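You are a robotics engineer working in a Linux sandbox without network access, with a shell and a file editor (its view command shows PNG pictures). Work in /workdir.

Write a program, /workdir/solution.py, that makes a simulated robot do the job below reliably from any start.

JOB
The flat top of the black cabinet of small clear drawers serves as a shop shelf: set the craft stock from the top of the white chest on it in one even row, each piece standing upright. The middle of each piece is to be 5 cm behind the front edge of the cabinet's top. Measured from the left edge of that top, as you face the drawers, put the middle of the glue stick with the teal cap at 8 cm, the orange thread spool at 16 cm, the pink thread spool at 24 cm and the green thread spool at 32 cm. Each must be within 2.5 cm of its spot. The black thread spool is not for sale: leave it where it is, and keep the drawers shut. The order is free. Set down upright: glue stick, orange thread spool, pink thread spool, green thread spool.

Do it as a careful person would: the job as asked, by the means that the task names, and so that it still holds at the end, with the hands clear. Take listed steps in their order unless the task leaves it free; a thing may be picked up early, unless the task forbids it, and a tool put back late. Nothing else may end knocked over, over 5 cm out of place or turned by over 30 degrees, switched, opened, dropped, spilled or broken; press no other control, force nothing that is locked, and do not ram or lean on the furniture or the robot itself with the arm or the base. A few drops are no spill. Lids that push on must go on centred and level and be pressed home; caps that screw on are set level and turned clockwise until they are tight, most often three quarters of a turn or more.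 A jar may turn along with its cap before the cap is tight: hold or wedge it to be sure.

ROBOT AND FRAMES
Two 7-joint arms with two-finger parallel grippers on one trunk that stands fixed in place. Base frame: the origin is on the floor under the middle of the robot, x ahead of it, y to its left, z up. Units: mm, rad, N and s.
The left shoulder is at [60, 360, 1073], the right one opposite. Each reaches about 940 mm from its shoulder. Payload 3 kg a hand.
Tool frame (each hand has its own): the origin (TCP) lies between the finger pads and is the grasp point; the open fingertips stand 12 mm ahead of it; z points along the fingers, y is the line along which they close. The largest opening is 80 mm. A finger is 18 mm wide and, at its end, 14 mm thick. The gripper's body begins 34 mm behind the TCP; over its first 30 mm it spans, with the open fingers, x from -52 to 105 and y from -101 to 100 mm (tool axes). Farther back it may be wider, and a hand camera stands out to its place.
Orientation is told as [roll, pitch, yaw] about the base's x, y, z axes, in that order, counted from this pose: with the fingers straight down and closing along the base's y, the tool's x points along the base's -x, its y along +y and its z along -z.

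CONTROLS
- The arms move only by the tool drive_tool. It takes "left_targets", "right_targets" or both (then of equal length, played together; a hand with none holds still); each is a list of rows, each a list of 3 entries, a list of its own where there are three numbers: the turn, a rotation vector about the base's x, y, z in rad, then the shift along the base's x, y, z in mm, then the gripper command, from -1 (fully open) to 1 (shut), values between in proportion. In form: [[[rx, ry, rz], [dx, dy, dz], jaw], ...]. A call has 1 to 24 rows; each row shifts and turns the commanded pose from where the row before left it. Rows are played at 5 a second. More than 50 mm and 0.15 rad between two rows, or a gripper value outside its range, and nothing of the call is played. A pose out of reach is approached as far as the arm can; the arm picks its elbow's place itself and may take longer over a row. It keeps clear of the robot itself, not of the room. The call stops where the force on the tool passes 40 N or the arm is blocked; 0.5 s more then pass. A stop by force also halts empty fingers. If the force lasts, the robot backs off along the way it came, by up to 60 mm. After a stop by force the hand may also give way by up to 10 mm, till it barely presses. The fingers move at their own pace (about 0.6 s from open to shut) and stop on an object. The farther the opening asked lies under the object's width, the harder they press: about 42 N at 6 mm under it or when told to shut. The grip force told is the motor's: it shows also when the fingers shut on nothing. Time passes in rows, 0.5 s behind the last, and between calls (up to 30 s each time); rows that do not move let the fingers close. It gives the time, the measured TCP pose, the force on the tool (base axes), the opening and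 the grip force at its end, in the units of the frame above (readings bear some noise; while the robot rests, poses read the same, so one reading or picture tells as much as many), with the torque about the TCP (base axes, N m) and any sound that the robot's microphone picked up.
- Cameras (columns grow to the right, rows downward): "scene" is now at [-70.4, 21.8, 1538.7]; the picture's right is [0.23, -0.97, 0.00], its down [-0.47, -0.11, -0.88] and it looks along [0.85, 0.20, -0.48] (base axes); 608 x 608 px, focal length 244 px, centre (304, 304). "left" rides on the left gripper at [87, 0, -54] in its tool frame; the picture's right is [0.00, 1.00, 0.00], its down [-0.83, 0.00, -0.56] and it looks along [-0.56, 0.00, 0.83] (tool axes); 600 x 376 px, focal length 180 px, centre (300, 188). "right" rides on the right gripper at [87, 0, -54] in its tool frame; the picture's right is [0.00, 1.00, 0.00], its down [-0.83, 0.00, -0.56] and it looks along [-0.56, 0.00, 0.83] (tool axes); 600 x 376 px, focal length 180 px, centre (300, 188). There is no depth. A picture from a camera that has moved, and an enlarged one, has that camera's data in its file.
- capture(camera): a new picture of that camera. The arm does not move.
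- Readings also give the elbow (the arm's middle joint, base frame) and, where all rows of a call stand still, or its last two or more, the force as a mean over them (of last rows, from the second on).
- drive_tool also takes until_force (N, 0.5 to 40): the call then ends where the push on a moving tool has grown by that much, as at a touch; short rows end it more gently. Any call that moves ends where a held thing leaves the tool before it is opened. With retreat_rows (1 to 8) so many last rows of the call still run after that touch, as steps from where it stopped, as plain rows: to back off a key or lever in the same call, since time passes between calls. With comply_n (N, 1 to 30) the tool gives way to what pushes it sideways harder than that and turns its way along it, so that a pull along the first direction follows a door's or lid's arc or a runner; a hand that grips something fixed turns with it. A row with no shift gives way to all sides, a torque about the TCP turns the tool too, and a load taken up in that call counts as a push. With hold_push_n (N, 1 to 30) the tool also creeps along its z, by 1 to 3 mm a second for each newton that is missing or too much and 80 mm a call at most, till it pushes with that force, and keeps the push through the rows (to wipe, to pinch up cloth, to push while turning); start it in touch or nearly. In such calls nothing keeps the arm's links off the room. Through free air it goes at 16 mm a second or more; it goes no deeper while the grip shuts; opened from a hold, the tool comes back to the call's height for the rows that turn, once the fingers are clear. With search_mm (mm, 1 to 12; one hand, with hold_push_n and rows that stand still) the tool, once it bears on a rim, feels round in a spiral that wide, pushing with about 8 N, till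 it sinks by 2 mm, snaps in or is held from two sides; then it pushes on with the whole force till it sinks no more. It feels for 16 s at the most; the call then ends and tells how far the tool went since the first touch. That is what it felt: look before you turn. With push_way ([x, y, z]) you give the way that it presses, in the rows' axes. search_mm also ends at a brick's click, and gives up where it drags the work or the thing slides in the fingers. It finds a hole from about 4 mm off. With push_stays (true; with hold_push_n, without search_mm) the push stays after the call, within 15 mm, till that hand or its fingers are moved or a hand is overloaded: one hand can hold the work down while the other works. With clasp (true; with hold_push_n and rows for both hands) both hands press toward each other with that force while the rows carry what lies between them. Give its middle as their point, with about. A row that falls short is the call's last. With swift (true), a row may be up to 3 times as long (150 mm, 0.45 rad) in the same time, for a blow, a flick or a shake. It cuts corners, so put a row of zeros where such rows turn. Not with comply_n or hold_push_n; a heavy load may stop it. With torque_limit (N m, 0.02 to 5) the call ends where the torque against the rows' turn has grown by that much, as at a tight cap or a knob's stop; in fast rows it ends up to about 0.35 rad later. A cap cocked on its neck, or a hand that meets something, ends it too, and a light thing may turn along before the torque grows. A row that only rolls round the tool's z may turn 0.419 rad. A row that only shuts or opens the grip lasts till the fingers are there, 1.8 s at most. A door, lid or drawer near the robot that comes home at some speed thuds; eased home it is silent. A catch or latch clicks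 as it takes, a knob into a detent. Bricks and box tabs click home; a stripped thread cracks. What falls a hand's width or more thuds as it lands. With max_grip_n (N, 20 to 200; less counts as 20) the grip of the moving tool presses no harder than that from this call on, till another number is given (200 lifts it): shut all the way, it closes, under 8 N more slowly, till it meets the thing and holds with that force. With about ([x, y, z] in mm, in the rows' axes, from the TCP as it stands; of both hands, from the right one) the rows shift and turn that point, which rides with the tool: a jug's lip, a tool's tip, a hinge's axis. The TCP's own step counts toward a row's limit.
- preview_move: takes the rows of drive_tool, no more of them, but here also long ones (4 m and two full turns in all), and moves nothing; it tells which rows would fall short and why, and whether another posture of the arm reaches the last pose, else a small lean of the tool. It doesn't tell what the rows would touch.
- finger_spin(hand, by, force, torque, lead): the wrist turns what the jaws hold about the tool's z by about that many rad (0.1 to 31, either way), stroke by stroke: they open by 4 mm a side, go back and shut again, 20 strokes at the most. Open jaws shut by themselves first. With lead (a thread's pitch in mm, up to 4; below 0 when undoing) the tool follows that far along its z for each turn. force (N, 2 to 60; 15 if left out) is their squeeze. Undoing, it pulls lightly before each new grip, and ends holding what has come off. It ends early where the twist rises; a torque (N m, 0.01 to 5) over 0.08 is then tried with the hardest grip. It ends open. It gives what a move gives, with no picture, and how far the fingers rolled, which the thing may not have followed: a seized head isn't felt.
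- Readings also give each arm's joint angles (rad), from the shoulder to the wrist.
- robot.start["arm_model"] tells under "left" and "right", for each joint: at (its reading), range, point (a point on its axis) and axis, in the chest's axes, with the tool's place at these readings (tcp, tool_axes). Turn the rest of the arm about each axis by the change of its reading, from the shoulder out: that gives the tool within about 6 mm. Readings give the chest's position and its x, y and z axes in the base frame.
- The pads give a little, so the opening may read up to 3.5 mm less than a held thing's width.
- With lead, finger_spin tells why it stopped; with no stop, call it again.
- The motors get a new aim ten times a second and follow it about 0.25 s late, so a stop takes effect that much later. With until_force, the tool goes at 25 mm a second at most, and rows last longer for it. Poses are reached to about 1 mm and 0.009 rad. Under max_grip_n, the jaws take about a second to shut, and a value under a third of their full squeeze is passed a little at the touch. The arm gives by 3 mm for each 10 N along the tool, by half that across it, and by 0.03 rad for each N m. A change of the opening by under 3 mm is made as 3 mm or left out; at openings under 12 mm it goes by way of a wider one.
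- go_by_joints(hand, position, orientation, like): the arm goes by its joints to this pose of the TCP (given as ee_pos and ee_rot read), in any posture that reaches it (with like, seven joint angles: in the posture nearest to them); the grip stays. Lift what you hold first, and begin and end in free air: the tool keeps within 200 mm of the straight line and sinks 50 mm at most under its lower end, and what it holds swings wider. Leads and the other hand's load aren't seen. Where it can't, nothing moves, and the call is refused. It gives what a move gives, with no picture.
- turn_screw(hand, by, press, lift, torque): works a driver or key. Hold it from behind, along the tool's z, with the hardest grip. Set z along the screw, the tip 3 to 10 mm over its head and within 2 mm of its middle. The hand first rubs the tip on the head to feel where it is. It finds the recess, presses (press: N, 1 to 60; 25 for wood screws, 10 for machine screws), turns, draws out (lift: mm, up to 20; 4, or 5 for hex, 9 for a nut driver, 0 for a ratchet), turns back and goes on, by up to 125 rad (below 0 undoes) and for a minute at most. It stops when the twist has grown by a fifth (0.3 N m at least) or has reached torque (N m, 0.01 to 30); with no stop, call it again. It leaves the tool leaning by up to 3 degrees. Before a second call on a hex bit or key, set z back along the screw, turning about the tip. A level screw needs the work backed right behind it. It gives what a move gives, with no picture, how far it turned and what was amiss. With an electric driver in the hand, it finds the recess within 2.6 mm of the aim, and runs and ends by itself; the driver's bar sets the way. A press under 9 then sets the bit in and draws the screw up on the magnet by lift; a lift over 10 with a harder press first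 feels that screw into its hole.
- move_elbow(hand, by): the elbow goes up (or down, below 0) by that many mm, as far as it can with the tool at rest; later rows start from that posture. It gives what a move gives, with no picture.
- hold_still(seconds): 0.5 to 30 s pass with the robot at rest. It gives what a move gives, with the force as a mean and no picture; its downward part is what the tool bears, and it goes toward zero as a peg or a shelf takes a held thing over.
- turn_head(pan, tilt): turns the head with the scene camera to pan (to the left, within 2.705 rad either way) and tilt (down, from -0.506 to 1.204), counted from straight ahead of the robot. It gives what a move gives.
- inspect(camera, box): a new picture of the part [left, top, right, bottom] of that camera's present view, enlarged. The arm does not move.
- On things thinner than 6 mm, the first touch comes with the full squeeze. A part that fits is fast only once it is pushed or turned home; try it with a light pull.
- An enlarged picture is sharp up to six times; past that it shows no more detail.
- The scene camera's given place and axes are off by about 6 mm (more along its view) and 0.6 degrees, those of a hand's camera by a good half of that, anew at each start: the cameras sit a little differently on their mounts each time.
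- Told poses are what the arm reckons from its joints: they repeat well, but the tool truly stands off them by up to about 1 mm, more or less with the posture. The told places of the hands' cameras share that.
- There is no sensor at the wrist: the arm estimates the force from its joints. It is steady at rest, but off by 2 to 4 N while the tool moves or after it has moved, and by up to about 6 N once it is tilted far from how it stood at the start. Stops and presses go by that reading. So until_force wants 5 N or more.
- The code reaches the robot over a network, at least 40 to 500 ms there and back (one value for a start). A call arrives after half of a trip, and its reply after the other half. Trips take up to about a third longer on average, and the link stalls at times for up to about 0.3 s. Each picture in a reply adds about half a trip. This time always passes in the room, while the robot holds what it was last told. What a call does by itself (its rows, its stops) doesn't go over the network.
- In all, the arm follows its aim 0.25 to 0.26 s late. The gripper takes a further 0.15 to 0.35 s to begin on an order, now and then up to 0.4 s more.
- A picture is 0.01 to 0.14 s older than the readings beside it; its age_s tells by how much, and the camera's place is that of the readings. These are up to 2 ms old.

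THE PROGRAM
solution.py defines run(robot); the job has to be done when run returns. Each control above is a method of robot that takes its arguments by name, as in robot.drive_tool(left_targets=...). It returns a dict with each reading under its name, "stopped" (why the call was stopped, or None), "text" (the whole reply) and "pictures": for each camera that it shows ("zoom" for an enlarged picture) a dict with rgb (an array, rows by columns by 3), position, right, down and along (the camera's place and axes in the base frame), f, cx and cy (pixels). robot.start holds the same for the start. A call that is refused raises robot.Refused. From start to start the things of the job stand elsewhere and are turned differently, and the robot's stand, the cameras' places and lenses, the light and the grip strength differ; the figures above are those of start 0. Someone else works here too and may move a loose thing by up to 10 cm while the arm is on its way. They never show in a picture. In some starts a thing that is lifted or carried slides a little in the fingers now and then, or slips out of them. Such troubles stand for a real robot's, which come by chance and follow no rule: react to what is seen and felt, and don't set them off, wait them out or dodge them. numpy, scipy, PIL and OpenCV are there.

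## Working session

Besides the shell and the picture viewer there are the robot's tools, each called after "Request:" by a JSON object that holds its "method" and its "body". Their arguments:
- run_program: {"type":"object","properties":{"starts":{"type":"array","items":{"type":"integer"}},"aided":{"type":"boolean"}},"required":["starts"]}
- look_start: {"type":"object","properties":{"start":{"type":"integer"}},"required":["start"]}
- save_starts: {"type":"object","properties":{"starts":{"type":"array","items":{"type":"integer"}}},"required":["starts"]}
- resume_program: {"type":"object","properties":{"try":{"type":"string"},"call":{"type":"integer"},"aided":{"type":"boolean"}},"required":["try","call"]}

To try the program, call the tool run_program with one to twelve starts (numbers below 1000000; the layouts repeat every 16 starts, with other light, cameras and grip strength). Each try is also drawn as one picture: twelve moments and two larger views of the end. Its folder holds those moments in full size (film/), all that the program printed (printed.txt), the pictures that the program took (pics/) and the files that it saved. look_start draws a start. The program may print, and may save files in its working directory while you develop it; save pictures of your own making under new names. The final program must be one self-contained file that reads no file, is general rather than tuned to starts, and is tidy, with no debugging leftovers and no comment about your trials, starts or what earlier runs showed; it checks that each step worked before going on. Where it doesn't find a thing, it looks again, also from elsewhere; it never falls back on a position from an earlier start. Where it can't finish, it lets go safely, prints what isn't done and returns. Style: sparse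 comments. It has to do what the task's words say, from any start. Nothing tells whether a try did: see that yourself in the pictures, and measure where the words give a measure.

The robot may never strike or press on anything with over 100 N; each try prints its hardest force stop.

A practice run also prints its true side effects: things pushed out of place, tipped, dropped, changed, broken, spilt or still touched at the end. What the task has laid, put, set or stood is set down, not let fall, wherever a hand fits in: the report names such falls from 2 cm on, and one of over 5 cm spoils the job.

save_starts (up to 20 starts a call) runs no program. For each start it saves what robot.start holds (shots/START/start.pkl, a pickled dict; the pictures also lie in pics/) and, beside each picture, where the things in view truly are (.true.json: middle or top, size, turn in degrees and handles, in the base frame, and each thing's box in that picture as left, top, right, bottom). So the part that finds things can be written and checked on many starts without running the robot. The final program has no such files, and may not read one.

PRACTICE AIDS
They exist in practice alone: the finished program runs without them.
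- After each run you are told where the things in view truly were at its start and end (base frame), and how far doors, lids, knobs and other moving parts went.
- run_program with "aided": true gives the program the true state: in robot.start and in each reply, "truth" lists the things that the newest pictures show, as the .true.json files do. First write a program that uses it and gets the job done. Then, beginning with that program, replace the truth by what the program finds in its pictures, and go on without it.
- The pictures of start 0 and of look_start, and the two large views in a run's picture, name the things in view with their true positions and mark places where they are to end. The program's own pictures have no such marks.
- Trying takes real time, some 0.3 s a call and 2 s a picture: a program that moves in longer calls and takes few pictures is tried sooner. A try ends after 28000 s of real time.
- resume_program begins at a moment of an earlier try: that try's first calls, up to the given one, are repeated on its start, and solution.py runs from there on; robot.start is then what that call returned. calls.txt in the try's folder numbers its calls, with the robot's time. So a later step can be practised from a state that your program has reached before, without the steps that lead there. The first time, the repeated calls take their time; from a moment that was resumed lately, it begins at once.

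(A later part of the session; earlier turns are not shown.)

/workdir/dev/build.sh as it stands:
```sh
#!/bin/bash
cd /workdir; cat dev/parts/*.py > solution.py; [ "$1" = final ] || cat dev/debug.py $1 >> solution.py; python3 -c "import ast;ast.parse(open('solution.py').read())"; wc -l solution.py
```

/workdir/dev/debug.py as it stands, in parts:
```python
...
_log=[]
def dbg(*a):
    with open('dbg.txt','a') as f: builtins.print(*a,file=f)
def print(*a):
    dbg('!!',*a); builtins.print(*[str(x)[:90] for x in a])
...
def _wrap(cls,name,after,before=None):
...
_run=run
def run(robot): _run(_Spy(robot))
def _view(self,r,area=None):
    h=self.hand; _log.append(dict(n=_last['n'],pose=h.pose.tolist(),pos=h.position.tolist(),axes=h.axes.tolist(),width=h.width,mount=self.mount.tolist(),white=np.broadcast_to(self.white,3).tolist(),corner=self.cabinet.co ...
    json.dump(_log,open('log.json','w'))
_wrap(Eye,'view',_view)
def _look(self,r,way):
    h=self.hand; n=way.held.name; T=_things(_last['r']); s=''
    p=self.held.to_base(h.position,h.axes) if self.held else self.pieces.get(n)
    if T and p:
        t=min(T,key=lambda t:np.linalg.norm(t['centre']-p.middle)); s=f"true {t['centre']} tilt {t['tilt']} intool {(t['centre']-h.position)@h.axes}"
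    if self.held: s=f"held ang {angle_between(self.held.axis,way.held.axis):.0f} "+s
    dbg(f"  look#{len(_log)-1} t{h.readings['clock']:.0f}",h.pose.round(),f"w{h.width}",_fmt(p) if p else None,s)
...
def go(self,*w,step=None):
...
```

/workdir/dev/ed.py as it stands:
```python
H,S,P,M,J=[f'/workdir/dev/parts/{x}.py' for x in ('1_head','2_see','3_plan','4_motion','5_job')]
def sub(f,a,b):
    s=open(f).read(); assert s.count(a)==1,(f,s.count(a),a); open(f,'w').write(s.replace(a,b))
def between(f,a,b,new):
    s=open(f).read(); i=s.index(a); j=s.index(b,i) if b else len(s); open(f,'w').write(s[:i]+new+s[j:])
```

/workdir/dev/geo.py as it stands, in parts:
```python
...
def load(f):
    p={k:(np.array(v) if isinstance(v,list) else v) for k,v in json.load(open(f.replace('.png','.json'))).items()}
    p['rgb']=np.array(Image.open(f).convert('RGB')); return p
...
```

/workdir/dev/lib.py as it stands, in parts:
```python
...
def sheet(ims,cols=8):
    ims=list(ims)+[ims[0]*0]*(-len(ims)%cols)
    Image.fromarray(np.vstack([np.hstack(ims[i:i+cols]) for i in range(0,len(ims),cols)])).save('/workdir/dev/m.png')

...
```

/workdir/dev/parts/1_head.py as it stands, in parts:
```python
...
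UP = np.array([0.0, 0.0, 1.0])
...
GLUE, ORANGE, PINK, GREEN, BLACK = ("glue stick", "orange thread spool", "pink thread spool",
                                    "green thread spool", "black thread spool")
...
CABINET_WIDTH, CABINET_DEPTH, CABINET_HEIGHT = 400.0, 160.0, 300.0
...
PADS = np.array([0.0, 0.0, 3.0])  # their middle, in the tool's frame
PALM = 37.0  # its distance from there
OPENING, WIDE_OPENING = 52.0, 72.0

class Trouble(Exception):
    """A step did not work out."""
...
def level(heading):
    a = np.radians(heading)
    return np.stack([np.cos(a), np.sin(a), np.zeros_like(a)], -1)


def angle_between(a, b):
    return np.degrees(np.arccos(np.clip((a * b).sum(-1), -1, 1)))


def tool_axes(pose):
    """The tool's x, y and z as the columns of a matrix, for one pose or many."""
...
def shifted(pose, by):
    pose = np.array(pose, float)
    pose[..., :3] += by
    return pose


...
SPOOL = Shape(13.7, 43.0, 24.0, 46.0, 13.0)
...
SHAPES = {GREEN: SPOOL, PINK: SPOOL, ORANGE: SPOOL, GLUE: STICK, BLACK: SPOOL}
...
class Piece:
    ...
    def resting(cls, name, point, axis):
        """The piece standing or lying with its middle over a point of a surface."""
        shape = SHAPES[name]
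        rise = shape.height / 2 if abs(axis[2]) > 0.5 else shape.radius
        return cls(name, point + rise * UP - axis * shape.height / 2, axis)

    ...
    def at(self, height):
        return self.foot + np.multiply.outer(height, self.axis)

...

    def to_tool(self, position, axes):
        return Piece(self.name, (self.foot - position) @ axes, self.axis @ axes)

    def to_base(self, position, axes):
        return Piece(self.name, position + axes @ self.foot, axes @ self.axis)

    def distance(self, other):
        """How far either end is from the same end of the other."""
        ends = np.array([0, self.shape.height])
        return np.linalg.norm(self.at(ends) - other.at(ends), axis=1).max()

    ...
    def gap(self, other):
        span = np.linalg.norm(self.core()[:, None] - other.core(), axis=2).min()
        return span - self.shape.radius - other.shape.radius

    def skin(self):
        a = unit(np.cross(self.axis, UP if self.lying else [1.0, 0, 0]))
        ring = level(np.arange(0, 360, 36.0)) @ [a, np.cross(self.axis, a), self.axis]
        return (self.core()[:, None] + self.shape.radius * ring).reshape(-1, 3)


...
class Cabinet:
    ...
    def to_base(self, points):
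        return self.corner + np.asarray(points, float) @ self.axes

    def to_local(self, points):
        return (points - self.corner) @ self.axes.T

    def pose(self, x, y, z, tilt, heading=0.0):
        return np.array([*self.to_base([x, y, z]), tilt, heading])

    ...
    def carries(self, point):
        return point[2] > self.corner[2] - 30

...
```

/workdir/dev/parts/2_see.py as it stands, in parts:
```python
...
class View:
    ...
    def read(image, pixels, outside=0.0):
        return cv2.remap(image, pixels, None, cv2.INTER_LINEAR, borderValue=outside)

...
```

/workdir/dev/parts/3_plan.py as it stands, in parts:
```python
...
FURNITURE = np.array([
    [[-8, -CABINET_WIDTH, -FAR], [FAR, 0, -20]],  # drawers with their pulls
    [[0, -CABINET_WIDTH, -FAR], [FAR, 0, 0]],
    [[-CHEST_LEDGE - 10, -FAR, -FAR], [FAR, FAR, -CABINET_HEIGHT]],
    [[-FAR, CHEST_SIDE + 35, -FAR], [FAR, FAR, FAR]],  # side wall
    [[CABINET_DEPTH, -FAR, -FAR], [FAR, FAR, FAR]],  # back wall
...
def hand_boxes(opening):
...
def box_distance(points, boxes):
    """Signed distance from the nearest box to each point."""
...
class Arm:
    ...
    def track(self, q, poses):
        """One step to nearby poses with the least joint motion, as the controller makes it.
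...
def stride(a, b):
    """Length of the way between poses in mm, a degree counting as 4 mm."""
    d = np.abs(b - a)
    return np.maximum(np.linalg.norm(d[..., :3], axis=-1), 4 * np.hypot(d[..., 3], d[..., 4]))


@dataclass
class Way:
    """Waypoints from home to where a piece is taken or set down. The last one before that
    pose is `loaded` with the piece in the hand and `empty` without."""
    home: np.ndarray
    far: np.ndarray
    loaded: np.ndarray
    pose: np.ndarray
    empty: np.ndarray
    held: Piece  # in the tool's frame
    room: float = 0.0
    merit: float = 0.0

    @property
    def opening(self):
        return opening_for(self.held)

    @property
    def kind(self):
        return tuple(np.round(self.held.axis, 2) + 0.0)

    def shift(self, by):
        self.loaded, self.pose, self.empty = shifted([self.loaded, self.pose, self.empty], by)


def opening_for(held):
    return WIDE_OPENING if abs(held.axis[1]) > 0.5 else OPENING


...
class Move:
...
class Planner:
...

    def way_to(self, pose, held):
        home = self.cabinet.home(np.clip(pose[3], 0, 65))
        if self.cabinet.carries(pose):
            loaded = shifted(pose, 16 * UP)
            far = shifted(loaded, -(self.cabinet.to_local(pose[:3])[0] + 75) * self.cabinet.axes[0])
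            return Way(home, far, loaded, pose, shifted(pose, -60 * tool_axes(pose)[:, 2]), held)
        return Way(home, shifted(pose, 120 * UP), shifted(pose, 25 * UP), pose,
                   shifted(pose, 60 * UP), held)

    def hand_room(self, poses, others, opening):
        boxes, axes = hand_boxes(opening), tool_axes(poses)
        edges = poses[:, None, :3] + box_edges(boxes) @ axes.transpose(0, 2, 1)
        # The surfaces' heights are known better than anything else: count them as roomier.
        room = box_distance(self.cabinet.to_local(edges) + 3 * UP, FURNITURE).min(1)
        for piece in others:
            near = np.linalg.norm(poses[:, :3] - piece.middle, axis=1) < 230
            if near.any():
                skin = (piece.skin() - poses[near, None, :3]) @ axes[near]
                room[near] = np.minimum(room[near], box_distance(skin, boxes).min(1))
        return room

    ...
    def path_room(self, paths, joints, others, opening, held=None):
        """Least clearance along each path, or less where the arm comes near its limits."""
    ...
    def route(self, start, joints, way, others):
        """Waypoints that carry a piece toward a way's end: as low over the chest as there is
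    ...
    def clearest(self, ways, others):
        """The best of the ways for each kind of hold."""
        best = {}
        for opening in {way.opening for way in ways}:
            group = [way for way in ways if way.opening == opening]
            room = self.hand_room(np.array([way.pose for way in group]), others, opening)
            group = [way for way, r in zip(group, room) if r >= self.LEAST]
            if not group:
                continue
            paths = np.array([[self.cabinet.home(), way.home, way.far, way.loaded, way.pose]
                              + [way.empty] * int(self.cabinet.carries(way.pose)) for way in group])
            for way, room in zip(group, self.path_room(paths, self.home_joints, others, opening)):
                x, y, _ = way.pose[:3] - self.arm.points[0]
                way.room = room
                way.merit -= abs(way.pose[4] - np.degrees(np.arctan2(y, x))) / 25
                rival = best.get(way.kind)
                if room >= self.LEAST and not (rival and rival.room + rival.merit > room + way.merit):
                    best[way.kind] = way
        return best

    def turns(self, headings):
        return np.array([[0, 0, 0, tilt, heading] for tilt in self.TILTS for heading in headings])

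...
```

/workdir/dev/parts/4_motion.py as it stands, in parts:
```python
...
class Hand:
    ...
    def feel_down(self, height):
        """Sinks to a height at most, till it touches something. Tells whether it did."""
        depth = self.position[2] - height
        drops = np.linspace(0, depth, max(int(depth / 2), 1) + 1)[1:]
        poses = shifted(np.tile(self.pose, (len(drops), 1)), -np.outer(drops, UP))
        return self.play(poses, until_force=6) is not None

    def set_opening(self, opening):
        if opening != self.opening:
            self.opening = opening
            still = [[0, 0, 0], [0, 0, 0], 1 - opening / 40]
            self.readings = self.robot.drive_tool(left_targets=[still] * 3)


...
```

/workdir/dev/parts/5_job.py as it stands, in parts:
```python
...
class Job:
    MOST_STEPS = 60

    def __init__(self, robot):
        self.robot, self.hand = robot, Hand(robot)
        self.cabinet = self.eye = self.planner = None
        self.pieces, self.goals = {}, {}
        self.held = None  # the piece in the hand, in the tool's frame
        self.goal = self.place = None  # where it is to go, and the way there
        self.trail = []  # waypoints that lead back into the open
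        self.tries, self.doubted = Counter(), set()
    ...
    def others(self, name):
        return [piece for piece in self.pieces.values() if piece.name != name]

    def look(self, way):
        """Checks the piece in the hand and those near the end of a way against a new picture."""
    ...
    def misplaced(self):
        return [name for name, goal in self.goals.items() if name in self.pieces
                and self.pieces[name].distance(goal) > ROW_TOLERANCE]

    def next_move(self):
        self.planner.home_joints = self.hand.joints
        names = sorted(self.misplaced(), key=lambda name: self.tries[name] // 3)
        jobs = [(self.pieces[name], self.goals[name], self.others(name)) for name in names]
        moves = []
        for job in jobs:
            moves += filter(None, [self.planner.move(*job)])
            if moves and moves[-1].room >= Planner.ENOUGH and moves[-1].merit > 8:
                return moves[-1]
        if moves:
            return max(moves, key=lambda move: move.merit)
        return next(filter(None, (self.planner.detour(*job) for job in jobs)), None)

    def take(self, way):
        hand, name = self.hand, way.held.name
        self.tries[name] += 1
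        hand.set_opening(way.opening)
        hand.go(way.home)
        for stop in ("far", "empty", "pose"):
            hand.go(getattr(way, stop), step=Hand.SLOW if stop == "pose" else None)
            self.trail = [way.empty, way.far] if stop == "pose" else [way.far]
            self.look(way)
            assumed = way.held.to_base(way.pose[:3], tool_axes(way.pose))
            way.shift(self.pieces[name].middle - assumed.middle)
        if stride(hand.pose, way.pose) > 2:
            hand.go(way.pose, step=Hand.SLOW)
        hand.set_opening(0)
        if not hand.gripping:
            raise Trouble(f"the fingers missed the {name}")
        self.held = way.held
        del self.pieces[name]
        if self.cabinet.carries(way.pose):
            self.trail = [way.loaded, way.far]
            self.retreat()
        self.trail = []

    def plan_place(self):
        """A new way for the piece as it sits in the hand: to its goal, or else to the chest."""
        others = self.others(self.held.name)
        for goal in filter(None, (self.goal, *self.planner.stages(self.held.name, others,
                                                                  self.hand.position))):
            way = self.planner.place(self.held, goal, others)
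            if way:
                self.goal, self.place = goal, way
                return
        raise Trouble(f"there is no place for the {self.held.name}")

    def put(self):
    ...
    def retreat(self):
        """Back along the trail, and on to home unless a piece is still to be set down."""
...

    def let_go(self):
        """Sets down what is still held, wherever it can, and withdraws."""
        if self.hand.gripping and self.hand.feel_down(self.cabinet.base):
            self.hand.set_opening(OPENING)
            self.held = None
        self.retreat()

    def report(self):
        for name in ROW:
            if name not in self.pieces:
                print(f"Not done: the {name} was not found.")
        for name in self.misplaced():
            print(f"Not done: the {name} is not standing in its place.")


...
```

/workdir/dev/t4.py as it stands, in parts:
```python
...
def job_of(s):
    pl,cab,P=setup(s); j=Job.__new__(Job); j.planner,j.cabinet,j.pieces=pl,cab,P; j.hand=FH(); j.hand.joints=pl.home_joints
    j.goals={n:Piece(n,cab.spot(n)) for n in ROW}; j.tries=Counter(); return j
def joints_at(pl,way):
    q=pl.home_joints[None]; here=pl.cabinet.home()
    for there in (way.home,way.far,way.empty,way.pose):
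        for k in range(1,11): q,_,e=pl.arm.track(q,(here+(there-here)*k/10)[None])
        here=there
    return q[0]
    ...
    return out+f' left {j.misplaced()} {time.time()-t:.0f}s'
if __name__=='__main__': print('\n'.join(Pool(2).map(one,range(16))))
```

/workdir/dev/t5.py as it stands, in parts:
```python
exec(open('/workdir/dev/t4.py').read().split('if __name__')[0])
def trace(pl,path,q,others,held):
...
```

```bash
cd /workdir && cat dev/lay.py | head -30; cat > dev/t6.py <<'E'
exec(open('/workdir/dev/t4.py').read().split("def one")[0])
import sys
def sample(i):
    rng=np.random.default_rng(i); j=job_of(int(rng.integers(16))); cab=j.cabinet
    order=[GREEN,PINK,ORANGE,GLUE]; n=GLUE if i%3==0 else order[rng.integers(3)]
    for m in order[:order.index(n)]: j.pieces[m]=j.goals[m]
    j.goals={n:j.goals[n]}
    while True:
        x,y=rng.uniform(-262,40),rng.uniform(-487,87)
        ax=level(np.array(rng.uniform(0,360))) if n==GLUE or rng.random()<0.8 else -UP
        p=Piece.resting(n,cab.to_base([x,y,-300]),ax)
        if box_distance(cab.to_local(p.skin()),FURNITURE[:2]).min()>-6 and all(p.gap(o)>0 for o in j.others(n)): break
    j.pieces[n]=p; return j,n,p
def one(i):
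    j,n,p=sample(i); t=time.time(); k=0; tr=''
    for k in range(5):
        m=j.next_move()
        if not m: break
        j.pieces[n]=m.goal; tr+=f' [t{m.pick.pose[3]:.0f} h{m.pick.pose[4]:.0f} r{m.room:.0f}]'
    return dict(i=i,n=n,loc=j.cabinet.to_local(p.middle).tolist(),ax=p.axis.tolist(),ok=not j.misplaced(),k=k,t=time.time()-t,tr=tr,corner=j.cabinet.corner.tolist())
def draw(R):
    im=np.full((480,1300,3),255,np.uint8)
    for r in R:
        o=650*(r['n']==GLUE)
        f=lambda x,y:(int(o+120-y),int(180-x))
        cv2.rectangle(im,f(160,100),f(-275,-500),(0,0,0)); cv2.rectangle(im,f(160,0),f(0,-400),(0,0,0))
        c=(255,0,0) if not r['ok'] else [(0,160,0),(0,160,0),(0,0,255),(200,0,200),(0,0,0)][r['k']]
        x,y,_=r['loc']; a=np.array(r['ax'])*SHAPES[r['n']].height/3
        if abs(a[2])>1: cv2.circle(im,f(x,y),7,c,2)
        else: cv2.arrowedLine(im,f(x-a[0],y-a[1]),f(x+a[0],y+a[1]),c,2,tipLength=0.3)
        if not r['ok']: cv2.putText(im,str(r['i']),f(x-12,y-6),0,0.35,(0,0,0))
    Image.fromarray(im).save('/workdir/dev/m.png')
if __name__=='__main__':
    R=Pool(2).map(one,range(int(sys.argv[1])),chunksize=1); json.dump(R,open('/workdir/dev/cover.json','w')); draw(R)
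    for nm,G in (('stick',[r for r in R if r['n']==GLUE]),('lying',[r for r in R if r['n']!=GLUE and r['ax'][2]==0]),('inverted',[r for r in R if r['ax'][2]<0])):
        print(nm,len(G),'ok',sum(r['ok'] for r in G),'moves',Counter(r['k'] for r in G if r['ok']),'time max',round(max(r['t'] for r in G)),'mean',round(np.mean([r['t'] for r in G]),1))
E
export OMP_NUM_THREADS=1 OPENBLAS_NUM_THREADS=1; time python3 dev/t6.py 180
```

```text
import numpy as np
L={0:((908,250),(621,410),(591,336),(573,175),(734,119)),
1:((908,200),(614,360),(724,328),(665,141),(691,30)),
2:((908,200),(601,360),(574,270),(681,82),(644,33)),
3:((908,250),(585,410),(624,269),(597,177),(648,79)),
4:((908,250),(684,410),(709,357),(647,189),(675,116)),
5:((908,200),(667,360),(717,322),(681,168),(589,55)),
6:((958,200),(672,360),(775,246),(711,164),(781,84)),
7:((908,200),(615,360),(578,230),(599,92),(676,69)),
8:((958,250),(722,410),(736,346),(627,166),(833,88)),
9:((908,200),(585,360),(666,272),(597,79),(742,39)),
10:((908,200),(648,327),(719,295),(680,111),(600,58)),
11:((908,200),(697,360),(578,308),(602,104),(719,83)),
12:((908,200),(648,333),(617,244),(615,125),(585,34)),
13:((908,200),(614,360),(703,230),(686,111),(770,88)),
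14:((908,250),(616,410),(705,313),(657,160),(747,113)),
15:((908,200),(591,360),(668,275),(681,122),(652,38))}
NAMES=["glue stick","orange thread spool","pink thread spool","green thread spool"]
stick 60 ok 31 moves Counter({1: 16, 2: 15}) time max 7 mean 2.6
lying 95 ok 62 moves Counter({2: 32, 1: 30}) time max 22 mean 7.7
inverted 25 ok 16 moves Counter({2: 16}) time max 4 mean 2.5
real	8m8.866s
user	15m45.479s
sys	0m12.222s
```

View /workdir/dev/m.png

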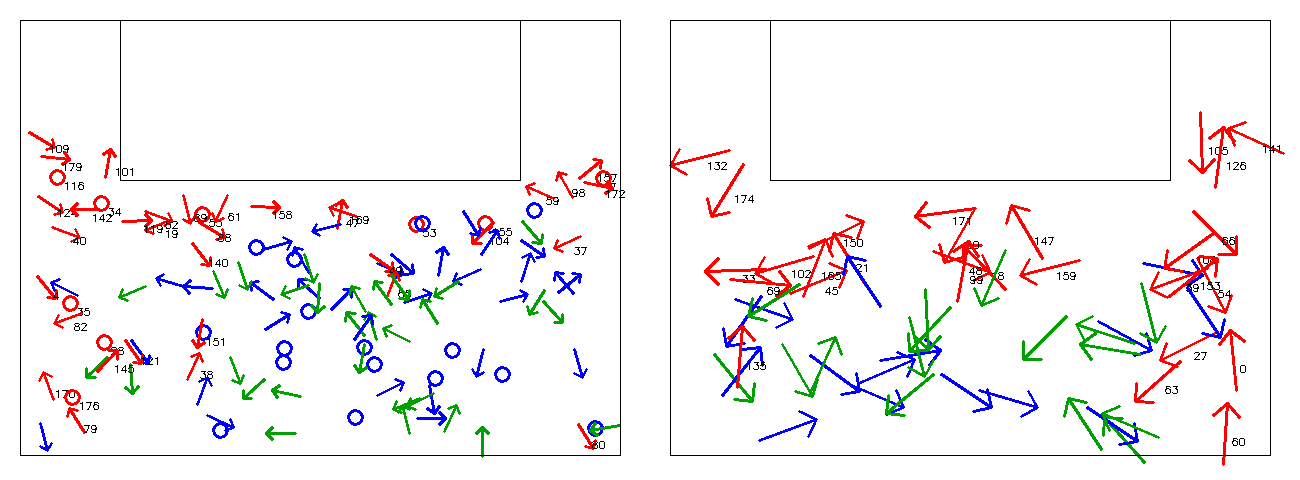

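```bash
cd /workdir && cp -r dev/parts dev/parts_v2 && cat > /tmp/e.py <<'E'
import sys; sys.path.insert(0,'/workdir/dev')
from ed import *
between(P,"    held: Piece  # in the tool's frame","    @property\n    def kind",'''    held: Piece  # in the tool's frame
    opening: float
    merit: float
    room: float = 0.0

''')
between(P,"def opening_for","@dataclass\nclass Move","")
between(P,"    def way_to(","    def hand_room",'''    def way_to(self, pose, held, merit, askew=False):
        cabinet = self.cabinet
        if cabinet.carries(pose):
            loaded, empty = shifted(pose, 16 * UP), shifted(pose, -60 * tool_axes(pose)[:, 2])
            far = shifted(loaded, -(cabinet.to_local(pose[:3])[0] + 75) * cabinet.axes[0])
        else:
            loaded, empty, far = (shifted(pose, rise * UP) for rise in (25, 60, 120))
        opening = WIDE_OPENING if askew or abs(held.axis[1]) > 0.5 else OPENING
        merit -= abs(pose[4] - heading_of(pose[:3] - self.arm.points[0])) / 25
        home = cabinet.home(np.clip(pose[3], 0, 65))
        return Way(home, far, loaded, pose, empty, held, opening, merit)

''')
sub(P,'''                x, y, _ = way.pose[:3] - self.arm.points[0]
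                way.room = room
                way.merit -= abs(way.pose[4] - np.degrees(np.arctan2(y, x))) / 25
                rival = best.get(way.kind)
''','''                way.room, rival = room, best.get(way.kind)
''')
between(P,"    def turns(self",None,'''    def turns(self, piece):
        """The hand's tilts and headings that are worth trying on a piece."""
        if piece.lying:
            headings = [h for h in heading_of(piece.axis) + np.arange(-180, 361, 90)
                        if -50 <= h <= 230]
        elif self.cabinet.carries(piece.middle):
            headings = np.arange(-30, 46, 7.5)
        else:
            headings = np.arange(-45, 226, 15.0)
        return np.array([[0, 0, 0, tilt, heading] for tilt in self.TILTS for heading in headings])

    def picks(self, piece, along=0.0, swing=0.0):
        """Ways to take a piece by its sides or, if it is short and lying, by its ends. At need
        the pads take it farther along, or askew, so that it swings round as they close."""
        ways, shape = [], piece.shape
        grip = shape.grip if piece.axis[2] > -0.5 else shape.height / 2
        swung = piece.turned(swing, piece.at(grip + along))
        for pose in self.turns(swung):
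            axes = tool_axes(pose)
            if abs(axes[:, 1] @ swung.axis) < 0.5:
                point = swung.at(grip + along)
            elif shape is SPOOL and abs(swing) < 20:
                point = swung.middle + along * level(pose[4]) / 2
            else:
                continue
            pose[:3] = point + 3 * UP * piece.lying - axes @ PADS
            way = self.way_to(pose, swung.to_tool(pose[:3], axes),
                              -abs(along) / 8 - abs(swing) / 5, swing != 0)
            skin = (np.vstack([piece.skin(), swung.skin()]) - pose[:3]) @ axes
            if box_distance(skin, hand_boxes(way.opening)).min() > self.LEAST:
                ways.append(way)
        return ways

    def makeshift_picks(self, piece, others):
        """Ways to get a lying piece out of a tight place."""
        shape, ways = piece.shape, []
        for height in np.linspace(0, shape.height, 5) if shape is SPOOL else (8, 30, 54, 83):
            for swing in (-45, -30, -15, 0, 15, 30, 45):
                swung = piece.turned(swing, piece.at(height))
                free = box_distance(self.cabinet.to_local(swung.skin()), FURNITURE[1:2]).min()
                if not swing or min([free] + [swung.gap(other) for other in others]) > 2:
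                    ways += self.picks(piece, height - shape.grip, swing)
        return ways

    def places(self, held, goal, lean):
        """Ways to set a held piece down, leaning by so many degrees at most."""
        poses, ways = self.turns(goal), []
        askew = angle_between(tool_axes(poses) @ held.axis, goal.axis)
        for pose, angle in zip(poses[askew <= lean], askew[askew <= lean]):
            turned = held.to_base(np.zeros(3), tool_axes(pose))
            pose[:3] = *(goal.foot - turned.foot)[:2], goal.lowest - turned.lowest
            ways.append(self.way_to(pose, held, -angle / 2))
        return ways

    def place(self, held, goal, others):
        ways = self.clearest(self.places(held, goal, held.shape.lean), others)
        return next(iter(ways.values()), None)

    def move(self, piece, goal, others, picks=None):
        """The best way to bring a piece to a goal, or None."""
        picks = picks or self.picks(piece)
        lean = 1 if abs(piece.axis[2] - goal.axis[2]) < 0.5 else piece.shape.lean
        holds = {way.kind: way.held for way in picks}
        places = self.clearest([way for held in holds.values()
                                for way in self.places(held, goal, lean)], others)
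        picks = self.clearest([way for way in picks if way.kind in places], others)
        moves = [Move(pick, places[kind], goal) for kind, pick in picks.items()]
        return max(moves, default=None, key=lambda move: move.merit)

    def stages(self, name, others, near):
        """Free places in the middle of the chest: standing, lying, or else upside down."""
        points = self.cabinet.to_base([[x, y, -CABINET_HEIGHT] for x in (-200, -160)
                                       for y in range(-340, -39, 30)])
        for axis in (UP, *level(np.array([180.0, 135.0, 90.0])), -UP):
            free = []
            for point in points:
                stage = Piece.resting(name, point, axis)
                gap = min([120] + [stage.gap(other) for other in others])
                if gap > 35:
                    off = np.linalg.norm(point - near) + 2 * np.linalg.norm(point - points.mean(0))
                    free.append((off / 10 - gap, stage))
            yield from (stage for _, stage in sorted(free, key=lambda f: f[0])[:5:2])

    def detour(self, piece, goal, others):
        """A move to a place on the chest from which the goal is easier to reach, or None."""
        picks = self.clearest(self.picks(piece), others)
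        makeshift = piece.lying and not picks
        if makeshift:
            picks = self.clearest(self.makeshift_picks(piece, others), others)
        fallback = None
        for stage in self.stages(piece.name, others, piece.middle):
            if picks and stage.distance(piece) > 25 and (stage.lying or not makeshift):
                move = self.move(piece, stage, others, list(picks.values()))
                if move and self.move(stage, goal, others):
                    return move
                fallback = fallback or move
        return fallback
''')
sub(H,'''def angle_between''','''def heading_of(v):
    return np.degrees(np.arctan2(v[1], v[0]))


def angle_between''')
sub(H,'''    def to_tool(self''','''    def turned(self, angle, pivot):
        turn = Rotation.from_euler("z", angle, degrees=True)
        return Piece(self.name, pivot + turn.apply(self.foot - pivot), turn.apply(self.axis))

    def to_tool(self''')
sub(H,"PALM = 37.0  # its distance from there\n","")
sub(J,'''            self.look(way)
            assumed = way.held.to_base(way.pose[:3], tool_axes(way.pose))
            way.shift(self.pieces[name].middle - assumed.middle)
''','''            before = self.pieces[name]
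            self.look(way)
            way.shift(self.pieces[name].middle - before.middle)
''')
E
python3 /tmp/e.py; sed -i 's/for m in order\[:order.index(n)\]: j.pieces\[m\]=j.goals\[m\]/for m in order: j.pieces[m]=j.goals[m]/' dev/t6.py
export OMP_NUM_THREADS=1 OPENBLAS_NUM_THREADS=1; time python3 dev/t4.py | cut -c1-230; time python3 dev/t6.py 120
```

```text
 0 | gre r14/14/14 t45 h0>-15 up25,60 x-75 | pin r14/14/14 t45 h0>-8 up25,25 x-75 | ora r14/14/-11 t45 h15>-8 up25,120 x-75 | glu r18/18/18 t55 h30>0 up25,240 x-75 left [] 5s
 1 | pin r14/14/12 t45 h-15>-15 up60,240 x-125 | glu r18/18/16 t55 h30>0 up25,180 x-75 | gre r14/14/13 t35 h0>0 up25,25 x-75 | ora r14/7/7 t45 h15>8 up25,25 x-75 left [] 7s
 2 | ora r14/14/14 t45 h15>-8 up60,120 x-75 | glu r18/18/8 t55 h30>0 up120,120 x-75 | pin r5/9/10 t25 h15>-8 up25,25 x-100 | gre r8/14/8 t35 h225>0 up120,334 x-170 left [] 10s
 3 | pin r14/14/10 t45 h0>-8 up25,60 x-75 | ora r14/14/14 t45 h15>0 up25,120 x-75 | glu r18/17/13 t55 h30>8 up25,60 x-75 | gre r13/14/13 t35 h225>8 up120,334 x-170 left [] 7s
 4 | gre r13/14/10 t45 h30>-15 up25,25 x-75 | pin r14/14/11 t45 h0>-8 up60,60 x-75 | ora r14/14/14 t45 h75>0 up25,120 x-75 | glu r18/17/9 t55 h30>8 up25,25 x-75 left [] 5s
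 5 | gre r14/14/14 t45 h-15>-22 up60,120 x-75 | pin r14/14/13 t45 h0>-15 up60,120 x-75 | glu r13/18/11 t55 h15>0 up25,240 x-75 | ora r14/7/7 t45 h15>8 up25,25 x-75 left [] 5s
 6 | gre r14/14/13 t50 h45>-15 up25,25 x-75 | pin r14/14/14 t45 h0>-15 up60,60 x-75 | ora r14/14/14 t45 h15>-8 up25,60 x-75 | glu r18/18/12 t55 h30>0 up25,180 x-75 left [] 6s
 7 | gre r11/14/14 t45 h75>-22 up25,25 x-75 | pin r14/14/11 t45 h0>-15 up25,25 x-75 | ora r14/14/14 t45 h0>-8 up25,120 x-75 | glu r18/18/11 t55 h30>0 up25,120 x-75 left [] 7s
 8 | gre r11/14/14 t55 h-15>-15 up120,180 x-75 | pin r14/14/13 t45 h0>-8 up25,60 x-75 | ora r14/14/14 t45 h45>-8 up25,120 x-75 | glu r18/18/16 t55 h30>0 up25,240 x-75 left [] 5s
 9 | gre r14/14/14 t45 h0>-22 up25,60 x-75 | pin r14/14/14 t45 h-15>-15 up120,120 x-75 | ora r14/14/14 t45 h60>-8 up25,120 x-75 | glu r18/18/12 t55 h30>0 up120,180 x-75 left [] 5s
10 | gre r14/14/14 t45 h-15>-22 up60,120 x-75 | pin r14/14/14 t45 h-15>-15 up120,240 x-75 | glu r18/18/9 t55 h15>0 up120,180 x-125 | ora r14/7/7 t45 h15>8 up25,25 x-75 left [] 7s
11 | gre r14/14/14 t45 h15>-22 up25,60 x-75 | pin r14/14/12 t45 h-15>-15 up120,120 x-75 | ora r14/14/14 t45 h15>-8 up25,120 x-75 | glu r18/18/11 t55 h30>0 up60,180 x-75 left [] 6s
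12 | gre r14/14/14 t45 h-15>-22 up25,60 x-75 | pin r14/14/14 t45 h0>-15 up25,120 x-75 | ora r14/14/14 t45 h0>-8 up120,120 x-75 | glu r18/18/10 t55 h15>0 up60,180 x-75 left [] 6s
13 | pin r14/14/14 t45 h0>-15 up25,120 x-75 | gre r14/14/14 t45 h0>0 up25,25 x-75 | ora r14/14/13 t45 h0>-8 up120,120 x-75 | glu r18/18/13 t55 h30>0 up25,180 x-75 left [] 6s
14 | gre r14/14/14 t40 h0>-15 up25,25 x-75 | pin r14/14/14 t45 h0>-8 up25,120 x-75 | ora r14/14/14 t45 h45>0 up25,120 x-75 | glu r18/17/13 t55 h30>8 up25,60 x-75 left [] 4s
15 | pin r9/14/11 t45 h-15>-15 up120,120 x-75 | ora r14/14/14 t45 h60>-8 up25,60 x-75 | glu r18/18/9 t55 h30>0 up25,120 x-75 | gre r5/14/8 t50 h-30>0 up120,120 x-75 left [] 6s
stick 40 ok 37 moves Counter({2: 26, 1: 11}) time max 4 mean 1.9
lying 59 ok 55 moves Counter({2: 31, 1: 24}) time max 5 mean 2.0
inverted 21 ok 18 moves Counter({2: 18}) time max 5 mean 2.7
real	0m55.283s
user	1m38.888s
sys	0m0.396s

real	2m10.830s
user	4m17.762s
sys	0m1.348s
```

View /workdir/dev/m.png

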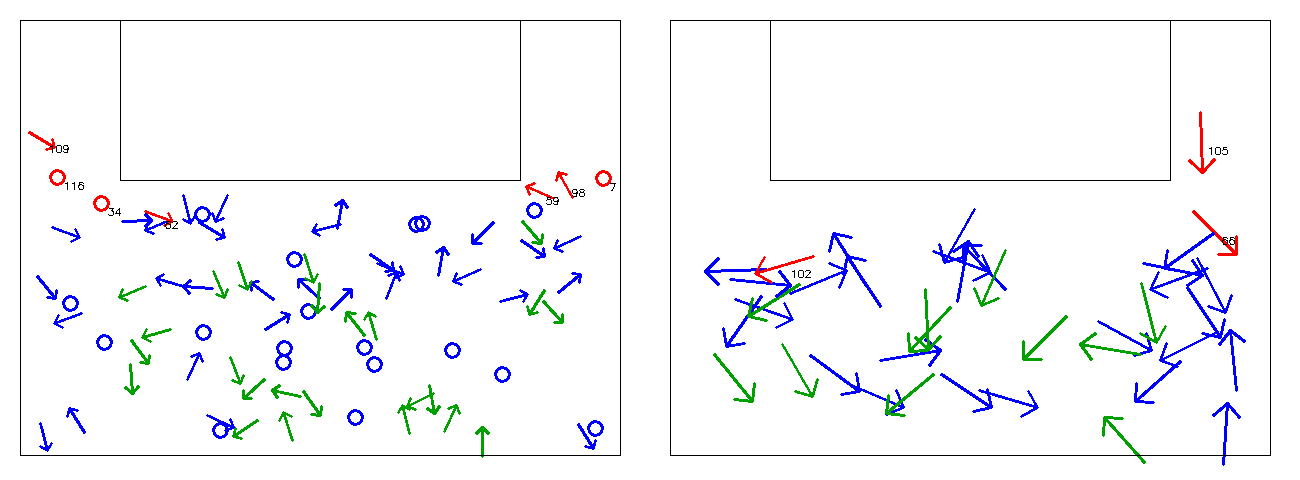

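```bash
cd /workdir && cat dev/t5.py; python3 - <<'E'
import json
for r in json.load(open('/workdir/dev/cover.json')):
    if r['loc'][0]>-60 or r['loc'][1]>30 or not r['ok']: print(r['i'],r['n'][:3],[round(x) for x in r['loc'][:2]],[round(x,1) for x in r['ax']],r['ok'],r['tr'])
E
```

```text
exec(open('/workdir/dev/t4.py').read().split('if __name__')[0])
def trace(pl,path,q,others,held):
    q=q[None]; worst={}
    for i,(here,there) in enumerate(zip(path,path[1:])):
        n=int(stride(here,there)/25)+1
        for k in range(1,n+1):
            poses=(here+(there-here)*k/n)[None]; q,c,e=pl.arm.track(q,poses)
            for key,v in (('hand',pl.hand_room(poses,others,30)[0]),('arm',pl.arm_room(c,others)[0]),('ease',9+20*(e[0]-1))):
                if v<worst.get(key,(12,))[0]: worst[key]=(round(float(v)),i,k,n,np.round(q[0],1) if key=='ease' else (int(np.argmin((box_distance(pl.cabinet.to_local(c),FURNITURE)-pl.arm.radii)[0])), pl.cabinet.to_local(c[0])[np.argmin((box_distance(pl.cabinet.to_local(c),FURNITURE)-pl.arm.radii)[0])].round()) if key=='arm' else '')
    return worst
for s,names in ((6,[GREEN,PINK,ORANGE,GLUE]),(8,[GREEN]),(1,[PINK]),(12,[GREEN,PINK,ORANGE])):
    j=job_of(s)
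    for n in names[:-1]: j.pieces[n]=j.goals[n]
    n=names[-1]; pl=j.planner; m=pl.move(j.pieces[n],j.goals[n],j.others(n)); q=joints_at(pl,m.pick); print(s,n,m.pick.pose,m.place.far,q)
    for rise in (25,60,120,200):
        a=shifted(m.pick.pose,min(rise,120)*UP); b=m.place.far.copy(); b[2]=m.pick.pose[2]+rise
        print('  ',rise,trace(pl,[m.pick.pose,a,b,m.place.far,m.place.loaded,m.place.pose],q,j.others(n),m.place.held))
4 ora [-108, 73] [-0.8, -0.6, 0.0] True  [t45 h54 r7] [t-25 h180 r8]
7 pin [2, -484] [-0.0, -0.0, -1.0] False 
19 pin [-45, -39] [-0.4, 0.9, 0.0] True  [t50 h22 r6] [t-35 h180 r6]
33 glu [-90, 34] [-0.0, 1.0, 0.0] True  [t30 h47 r6] [t-30 h180 r6]
34 gre [-24, 19] [-0.0, -0.0, -1.0] False 
35 pin [-124, 50] [-0.0, -0.0, -1.0] True  [t55 h45 r6] [t-35 h180 r7]
40 ora [-53, 54] [-0.4, -0.9, 0.0] True  [t45 h24 r7] [t-25 h180 r8]
41 ora [-30, -415] [-0.0, -0.0, -1.0] True  [t55 h0 r6] [t-25 h180 r8]
47 ora [-34, -220] [1.0, -0.2, 0.0] True  [t40 h3 r5] [t-25 h135 r8]
53 gre [-45, -297] [-0.0, -0.0, -1.0] True  [t55 h-15 r6] [t-35 h180 r7]
55 ora [-35, -83] [-0.0, -0.0, -1.0] True  [t55 h15 r4] [t-25 h180 r8]
56 ora [-257, 76] [-1.0, -0.3, 0.0] True  [t40 h106 r7] [t-25 h180 r8]
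59 pin [-13, -420] [0.4, 0.9, 0.0] False 
61 pin [-29, -102] [-0.9, 0.4, 0.0] True  [t45 h-9 r7] [t-35 h180 r6]
62 pin [-36, -39] [-0.3, -0.9, 0.0] False 
66 glu [-53, -445] [-0.7, -0.7, 0.0] False 
68 pin [-53, -412] [-0.8, -0.6, 0.0] True  [t-25 h220 r5]
70 pin [-43, -302] [-0.0, -0.0, -1.0] True  [t55 h-15 r6] [t-35 h180 r7]
79 ora [-240, 43] [0.9, 0.5, 0.0] True  [t15 h121 r9] [t-25 h135 r8]
81 glu [-198, 37] [-0.8, -0.6, 0.0] True  [t-35 h220 r5]
82 ora [-139, 52] [-0.3, 0.9, 0.0] True  [t30 h110 r7] [t-25 h180 r8]
88 gre [-50, -92] [-0.5, -0.9, 0.0] True  [t45 h28 r7] [t-35 h180 r6]
89 pin [-29, -67] [-1.0, -0.2, 0.0] True  [t45 h14 r7] [t-35 h180 r6]
90 glu [-56, -189] [-0.9, 0.5, 0.0] True  [t40 h-14 r6] [t-35 h180 r5]
98 ora [-5, -446] [0.9, 0.5, 0.0] False 
102 glu [-85, -14] [-0.3, 1.0, 0.0] False 
104 ora [-53, -363] [-0.7, 0.7, 0.0] True  [t45 h-30 r7] [t-25 h180 r8]
105 glu [37, -431] [-1.0, -0.0, 0.0] False 
109 pin [40, 78] [-0.5, -0.9, 0.0] False 
113 gre [-48, -207] [-0.2, 1.0, 0.0] True  [t50 h13 r7] [t-35 h180 r6]
116 gre [3, 62] [-0.0, -0.0, -1.0] False 
119 ora [-41, -17] [0.0, -1.0, 0.0] True  [t45 h2 r7] [t-25 h135 r8]
```

```bash
cd /workdir && cat > /tmp/a.py <<'E'
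exec(open('/workdir/dev/t5.py').read().split('for s,names')[0])
j=job_of(0)
for n in (GREEN,PINK): j.pieces[n]=j.goals[n]
n=ORANGE; pl=j.planner; m=pl.move(j.pieces[n],j.goals[n],j.others(n)); q=joints_at(pl,m.pick); print(m.pick.pose,m.place.far,q)
r=pl.route(m.pick.pose,q,m.place,j.others(n)); print(np.array(r))
print(trace(pl,[m.pick.pose,*r,m.place.loaded,m.place.pose],q,j.others(n),m.place.held))
print(pl.path_room(np.array([[m.pick.pose,*r,m.place.loaded,m.place.pose]]),q,j.others(n),30,m.place.held))
qq=q[None]; path=[m.pick.pose,*r,m.place.loaded,m.place.pose]
for here,there in zip(path,path[1:]):
    N=int(stride(here,there)/25)+1
    for k in range(1,N+1):
        qq,c,e=pl.arm.track(qq,(here+(there-here)*k/N)[None]); print(np.round(qq[0]*100),round(e[0],2))
E
python3 /tmp/a.py
```

```text
[589.  335.5 846.1  45.   15. ] [ 753.   290.3 1162.1   45.    -7.5] [-0.3  0.3  0.3  2.4 -2.4  0.4 -0.6]
[[ 589.   335.5  871.1   45.    15. ]
 [ 589.   335.5  871.1   45.    15. ]
 [ 753.   290.3  966.1   45.    -7.5]
 [ 753.   290.3 1162.1   45.    -7.5]]
{'hand': (9, 2, 3, 8, ''), 'ease': (-11, 2, 8, 8, array([-0. ,  0.5, -0.1,  1.9, -1.3, -0.2, -2. ]))}
[-11.]
[ -33.   30.   34.  236. -239.   38.  -60.] 1.88
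[ -32.   27.   33.  236. -236.   35.  -62.] 2.0
[ -32.   27.   33.  236. -236.   35.  -62.] 2.0
[ -32.   29.   33.  230. -235.   30.  -68.] 2.04
[ -32.   31.   32.  223. -234.   24.  -75.] 2.1
[ -31.   33.   30.  216. -231.   19.  -83.] 2.22
[ -29.   36.   28.  208. -226.   13.  -91.] 2.39
[ -26.   40.   24.  201. -220.    7. -102.] 2.57
[ -21.   43.   18.  194. -209.   -0. -116.] 2.3
[ -11.   46.    5.  188. -191.   -9. -135.] 1.57
[  -0.   46.   -7.  194. -130.  -16. -197.] 0.0
[ -26.   43.   24.  198. -120.   -6. -213.] 2.0
[ -39.   39.   40.  201. -106.   -1. -229.] 2.28
[ -51.   36.   53.  203.  -94.    4. -242.] 2.47
[ -61.   33.   65.  204.  -83.    9. -253.] 2.65
[ -70.   30.   77.  204.  -73.   13. -262.] 2.83
[ -78.   28.   87.  203.  -64.   18. -270.] 3.01
[ -85.   25.   96.  201.  -55.   22. -278.] 3.2
[ -92.   23.  104.  199.  -47.   27. -285.] 2.99
[ -81.   31.   95.  188.  -56.   32. -279.] 3.41
[ -72.   40.   88.  178.  -62.   36. -277.] 3.5
[ -65.   48.   84.  166.  -66.   41. -277.] 3.51
[ -58.   56.   81.  154.  -69.   46. -278.] 3.46
[ -52.   64.   78.  141.  -70.   51. -281.] 3.37
[ -51.   65.   76.  143.  -72.   48. -279.] 3.44
```

```bash
cd /workdir && cat > /tmp/e.py <<'E'
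import sys; sys.path.insert(0,'/workdir/dev')
from ed import *
sub(J,"    MOST_STEPS = 60\n","    MOST_STEPS, MOST_TRIES = 60, 9\n")
sub(J,'''        names = sorted(self.misplaced(), key=lambda name: self.tries[name] // 3)
        jobs = [(self.pieces[name], self.goals[name], self.others(name)) for name in names]
''','''        jobs = [(self.pieces[name], self.goals[name], self.others(name))
                for name in sorted(self.misplaced(), key=lambda name: self.tries[name] // 3)
                if self.tries[name] < self.MOST_TRIES]
''')
sub(J,'''        raise Trouble(f"there is no place for the {self.held.name}")
''','''        name = self.held.name
        self.lay_down()
        raise Trouble(f"the {name} had to be laid down")

    def lay_down(self):
        """Lowers the held piece onto a free part of the chest, however it sits in the hand."""
        hand, name = self.hand, self.held.name
        stage = next(self.planner.stages(name, self.others(name), hand.position))
        hand.go(self.cabinet.home(), np.array([*stage.foot + 120 * UP, 20, 0]))
        hand.feel_down(self.cabinet.base)
        hand.set_opening(OPENING)
        self.held = None
''')
between(J,"    def let_go(self)","    def report",'''    def let_go(self):
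        """Sets down what is still held, and withdraws."""
        self.retreat()
        if self.held:
            self.lay_down()
            self.retreat()

''')
between(J,"def run(robot)",None,'''def run(robot):
    job = Job(robot)
    for step in (job.prepare, job.work, job.let_go):
        try:
            step()
        except (Trouble, robot.Refused) as trouble:
            print(f"Stopped: {trouble}")
            if not job.planner:
                break
    job.report()
''')
E
python3 /tmp/e.py
cat > dev/x_drop.py <<'E'

_rng=np.random.default_rng(int(abs(time.time()*1000))%100000); _dropped=Counter()
_put=Job.put
def put(self):
    n=self.held.name; h=self.hand
    if _dropped[n]<1 and self.place is not None and self.cabinet.carries(self.place.pose):
        _dropped[n]+=1
        r=[h.pose,*self.planner.route(h.pose,h.joints,self.place,self.others(n))]
        d=np.cumsum([0]+[np.linalg.norm((b-a)[:3]) for a,b in zip(r,r[1:])]); s=_rng.uniform(0.1,HIGH)*d[-1]
        k=int(np.searchsorted(d,s)); p=r[k-1]+(r[k]-r[k-1])*(s-d[k-1])/(d[k]-d[k-1])
        h.go(*r[1:k],p); dbg('DROP',n[:3],self.cabinet.to_local(p[:3]).round()+[0,0,300],p[3:])
        h.set_opening(28.0); h.opening=0; h.readings=dict(h.readings,left_grip_width=0.0)
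        raise Trouble('dropped on purpose')
    _put(self)
Job.put=put
HIGH=0.8
def _sv(self,r,*a,**k):
    T={tuple(np.round(np.array(t['centre'])/5)):t for l in _log[-5:] for t in l['truth'] if (t['tilt']>20 or t['centre'][2]<800)}
    for t in T.values(): dbg('LIES',t['name'][:3],self.cabinet.to_local(np.array(t['centre'])).round()+[0,0,300],t['tilt'],'| seen',*[f"{p.name[:3]} {self.cabinet.to_local(p.middle)[:2].round()} {heading_of(p.axis):.0f} z{p.axis[2]:.0f}" for p in self.pieces.values() if np.linalg.norm(p.middle-t['centre'])<30])
_wrap(Job,'survey',_sv)
E
cat > dev/brief.sh <<'E'
#!/bin/bash
# brief.sh NNN : events of a batch
for d in /workdir/runs/$1_start*; do echo "== $(basename $d) $(grep cabinet $d/dbg.txt | grep -v '!!' | tail -1 | cut -c1-32)"; awk -v V=$2 '/^move/{m=$2; if(V)print substr($0,1,140)} /STOP|weak/{print m, substr($0,1,62), substr($0,index($0,"["),60)} /joints differ|DROP|LIES/{print substr($0,1,130)} /^!!/{if($0!~/on purpose|stopped on its/)print substr($0,1,80)}' $d/dbg.txt | sed 's/  */ /g; s/ thread spool//'; done
E
dev/build.sh dev/x_drop.py
```

```text
1383 solution.py
```

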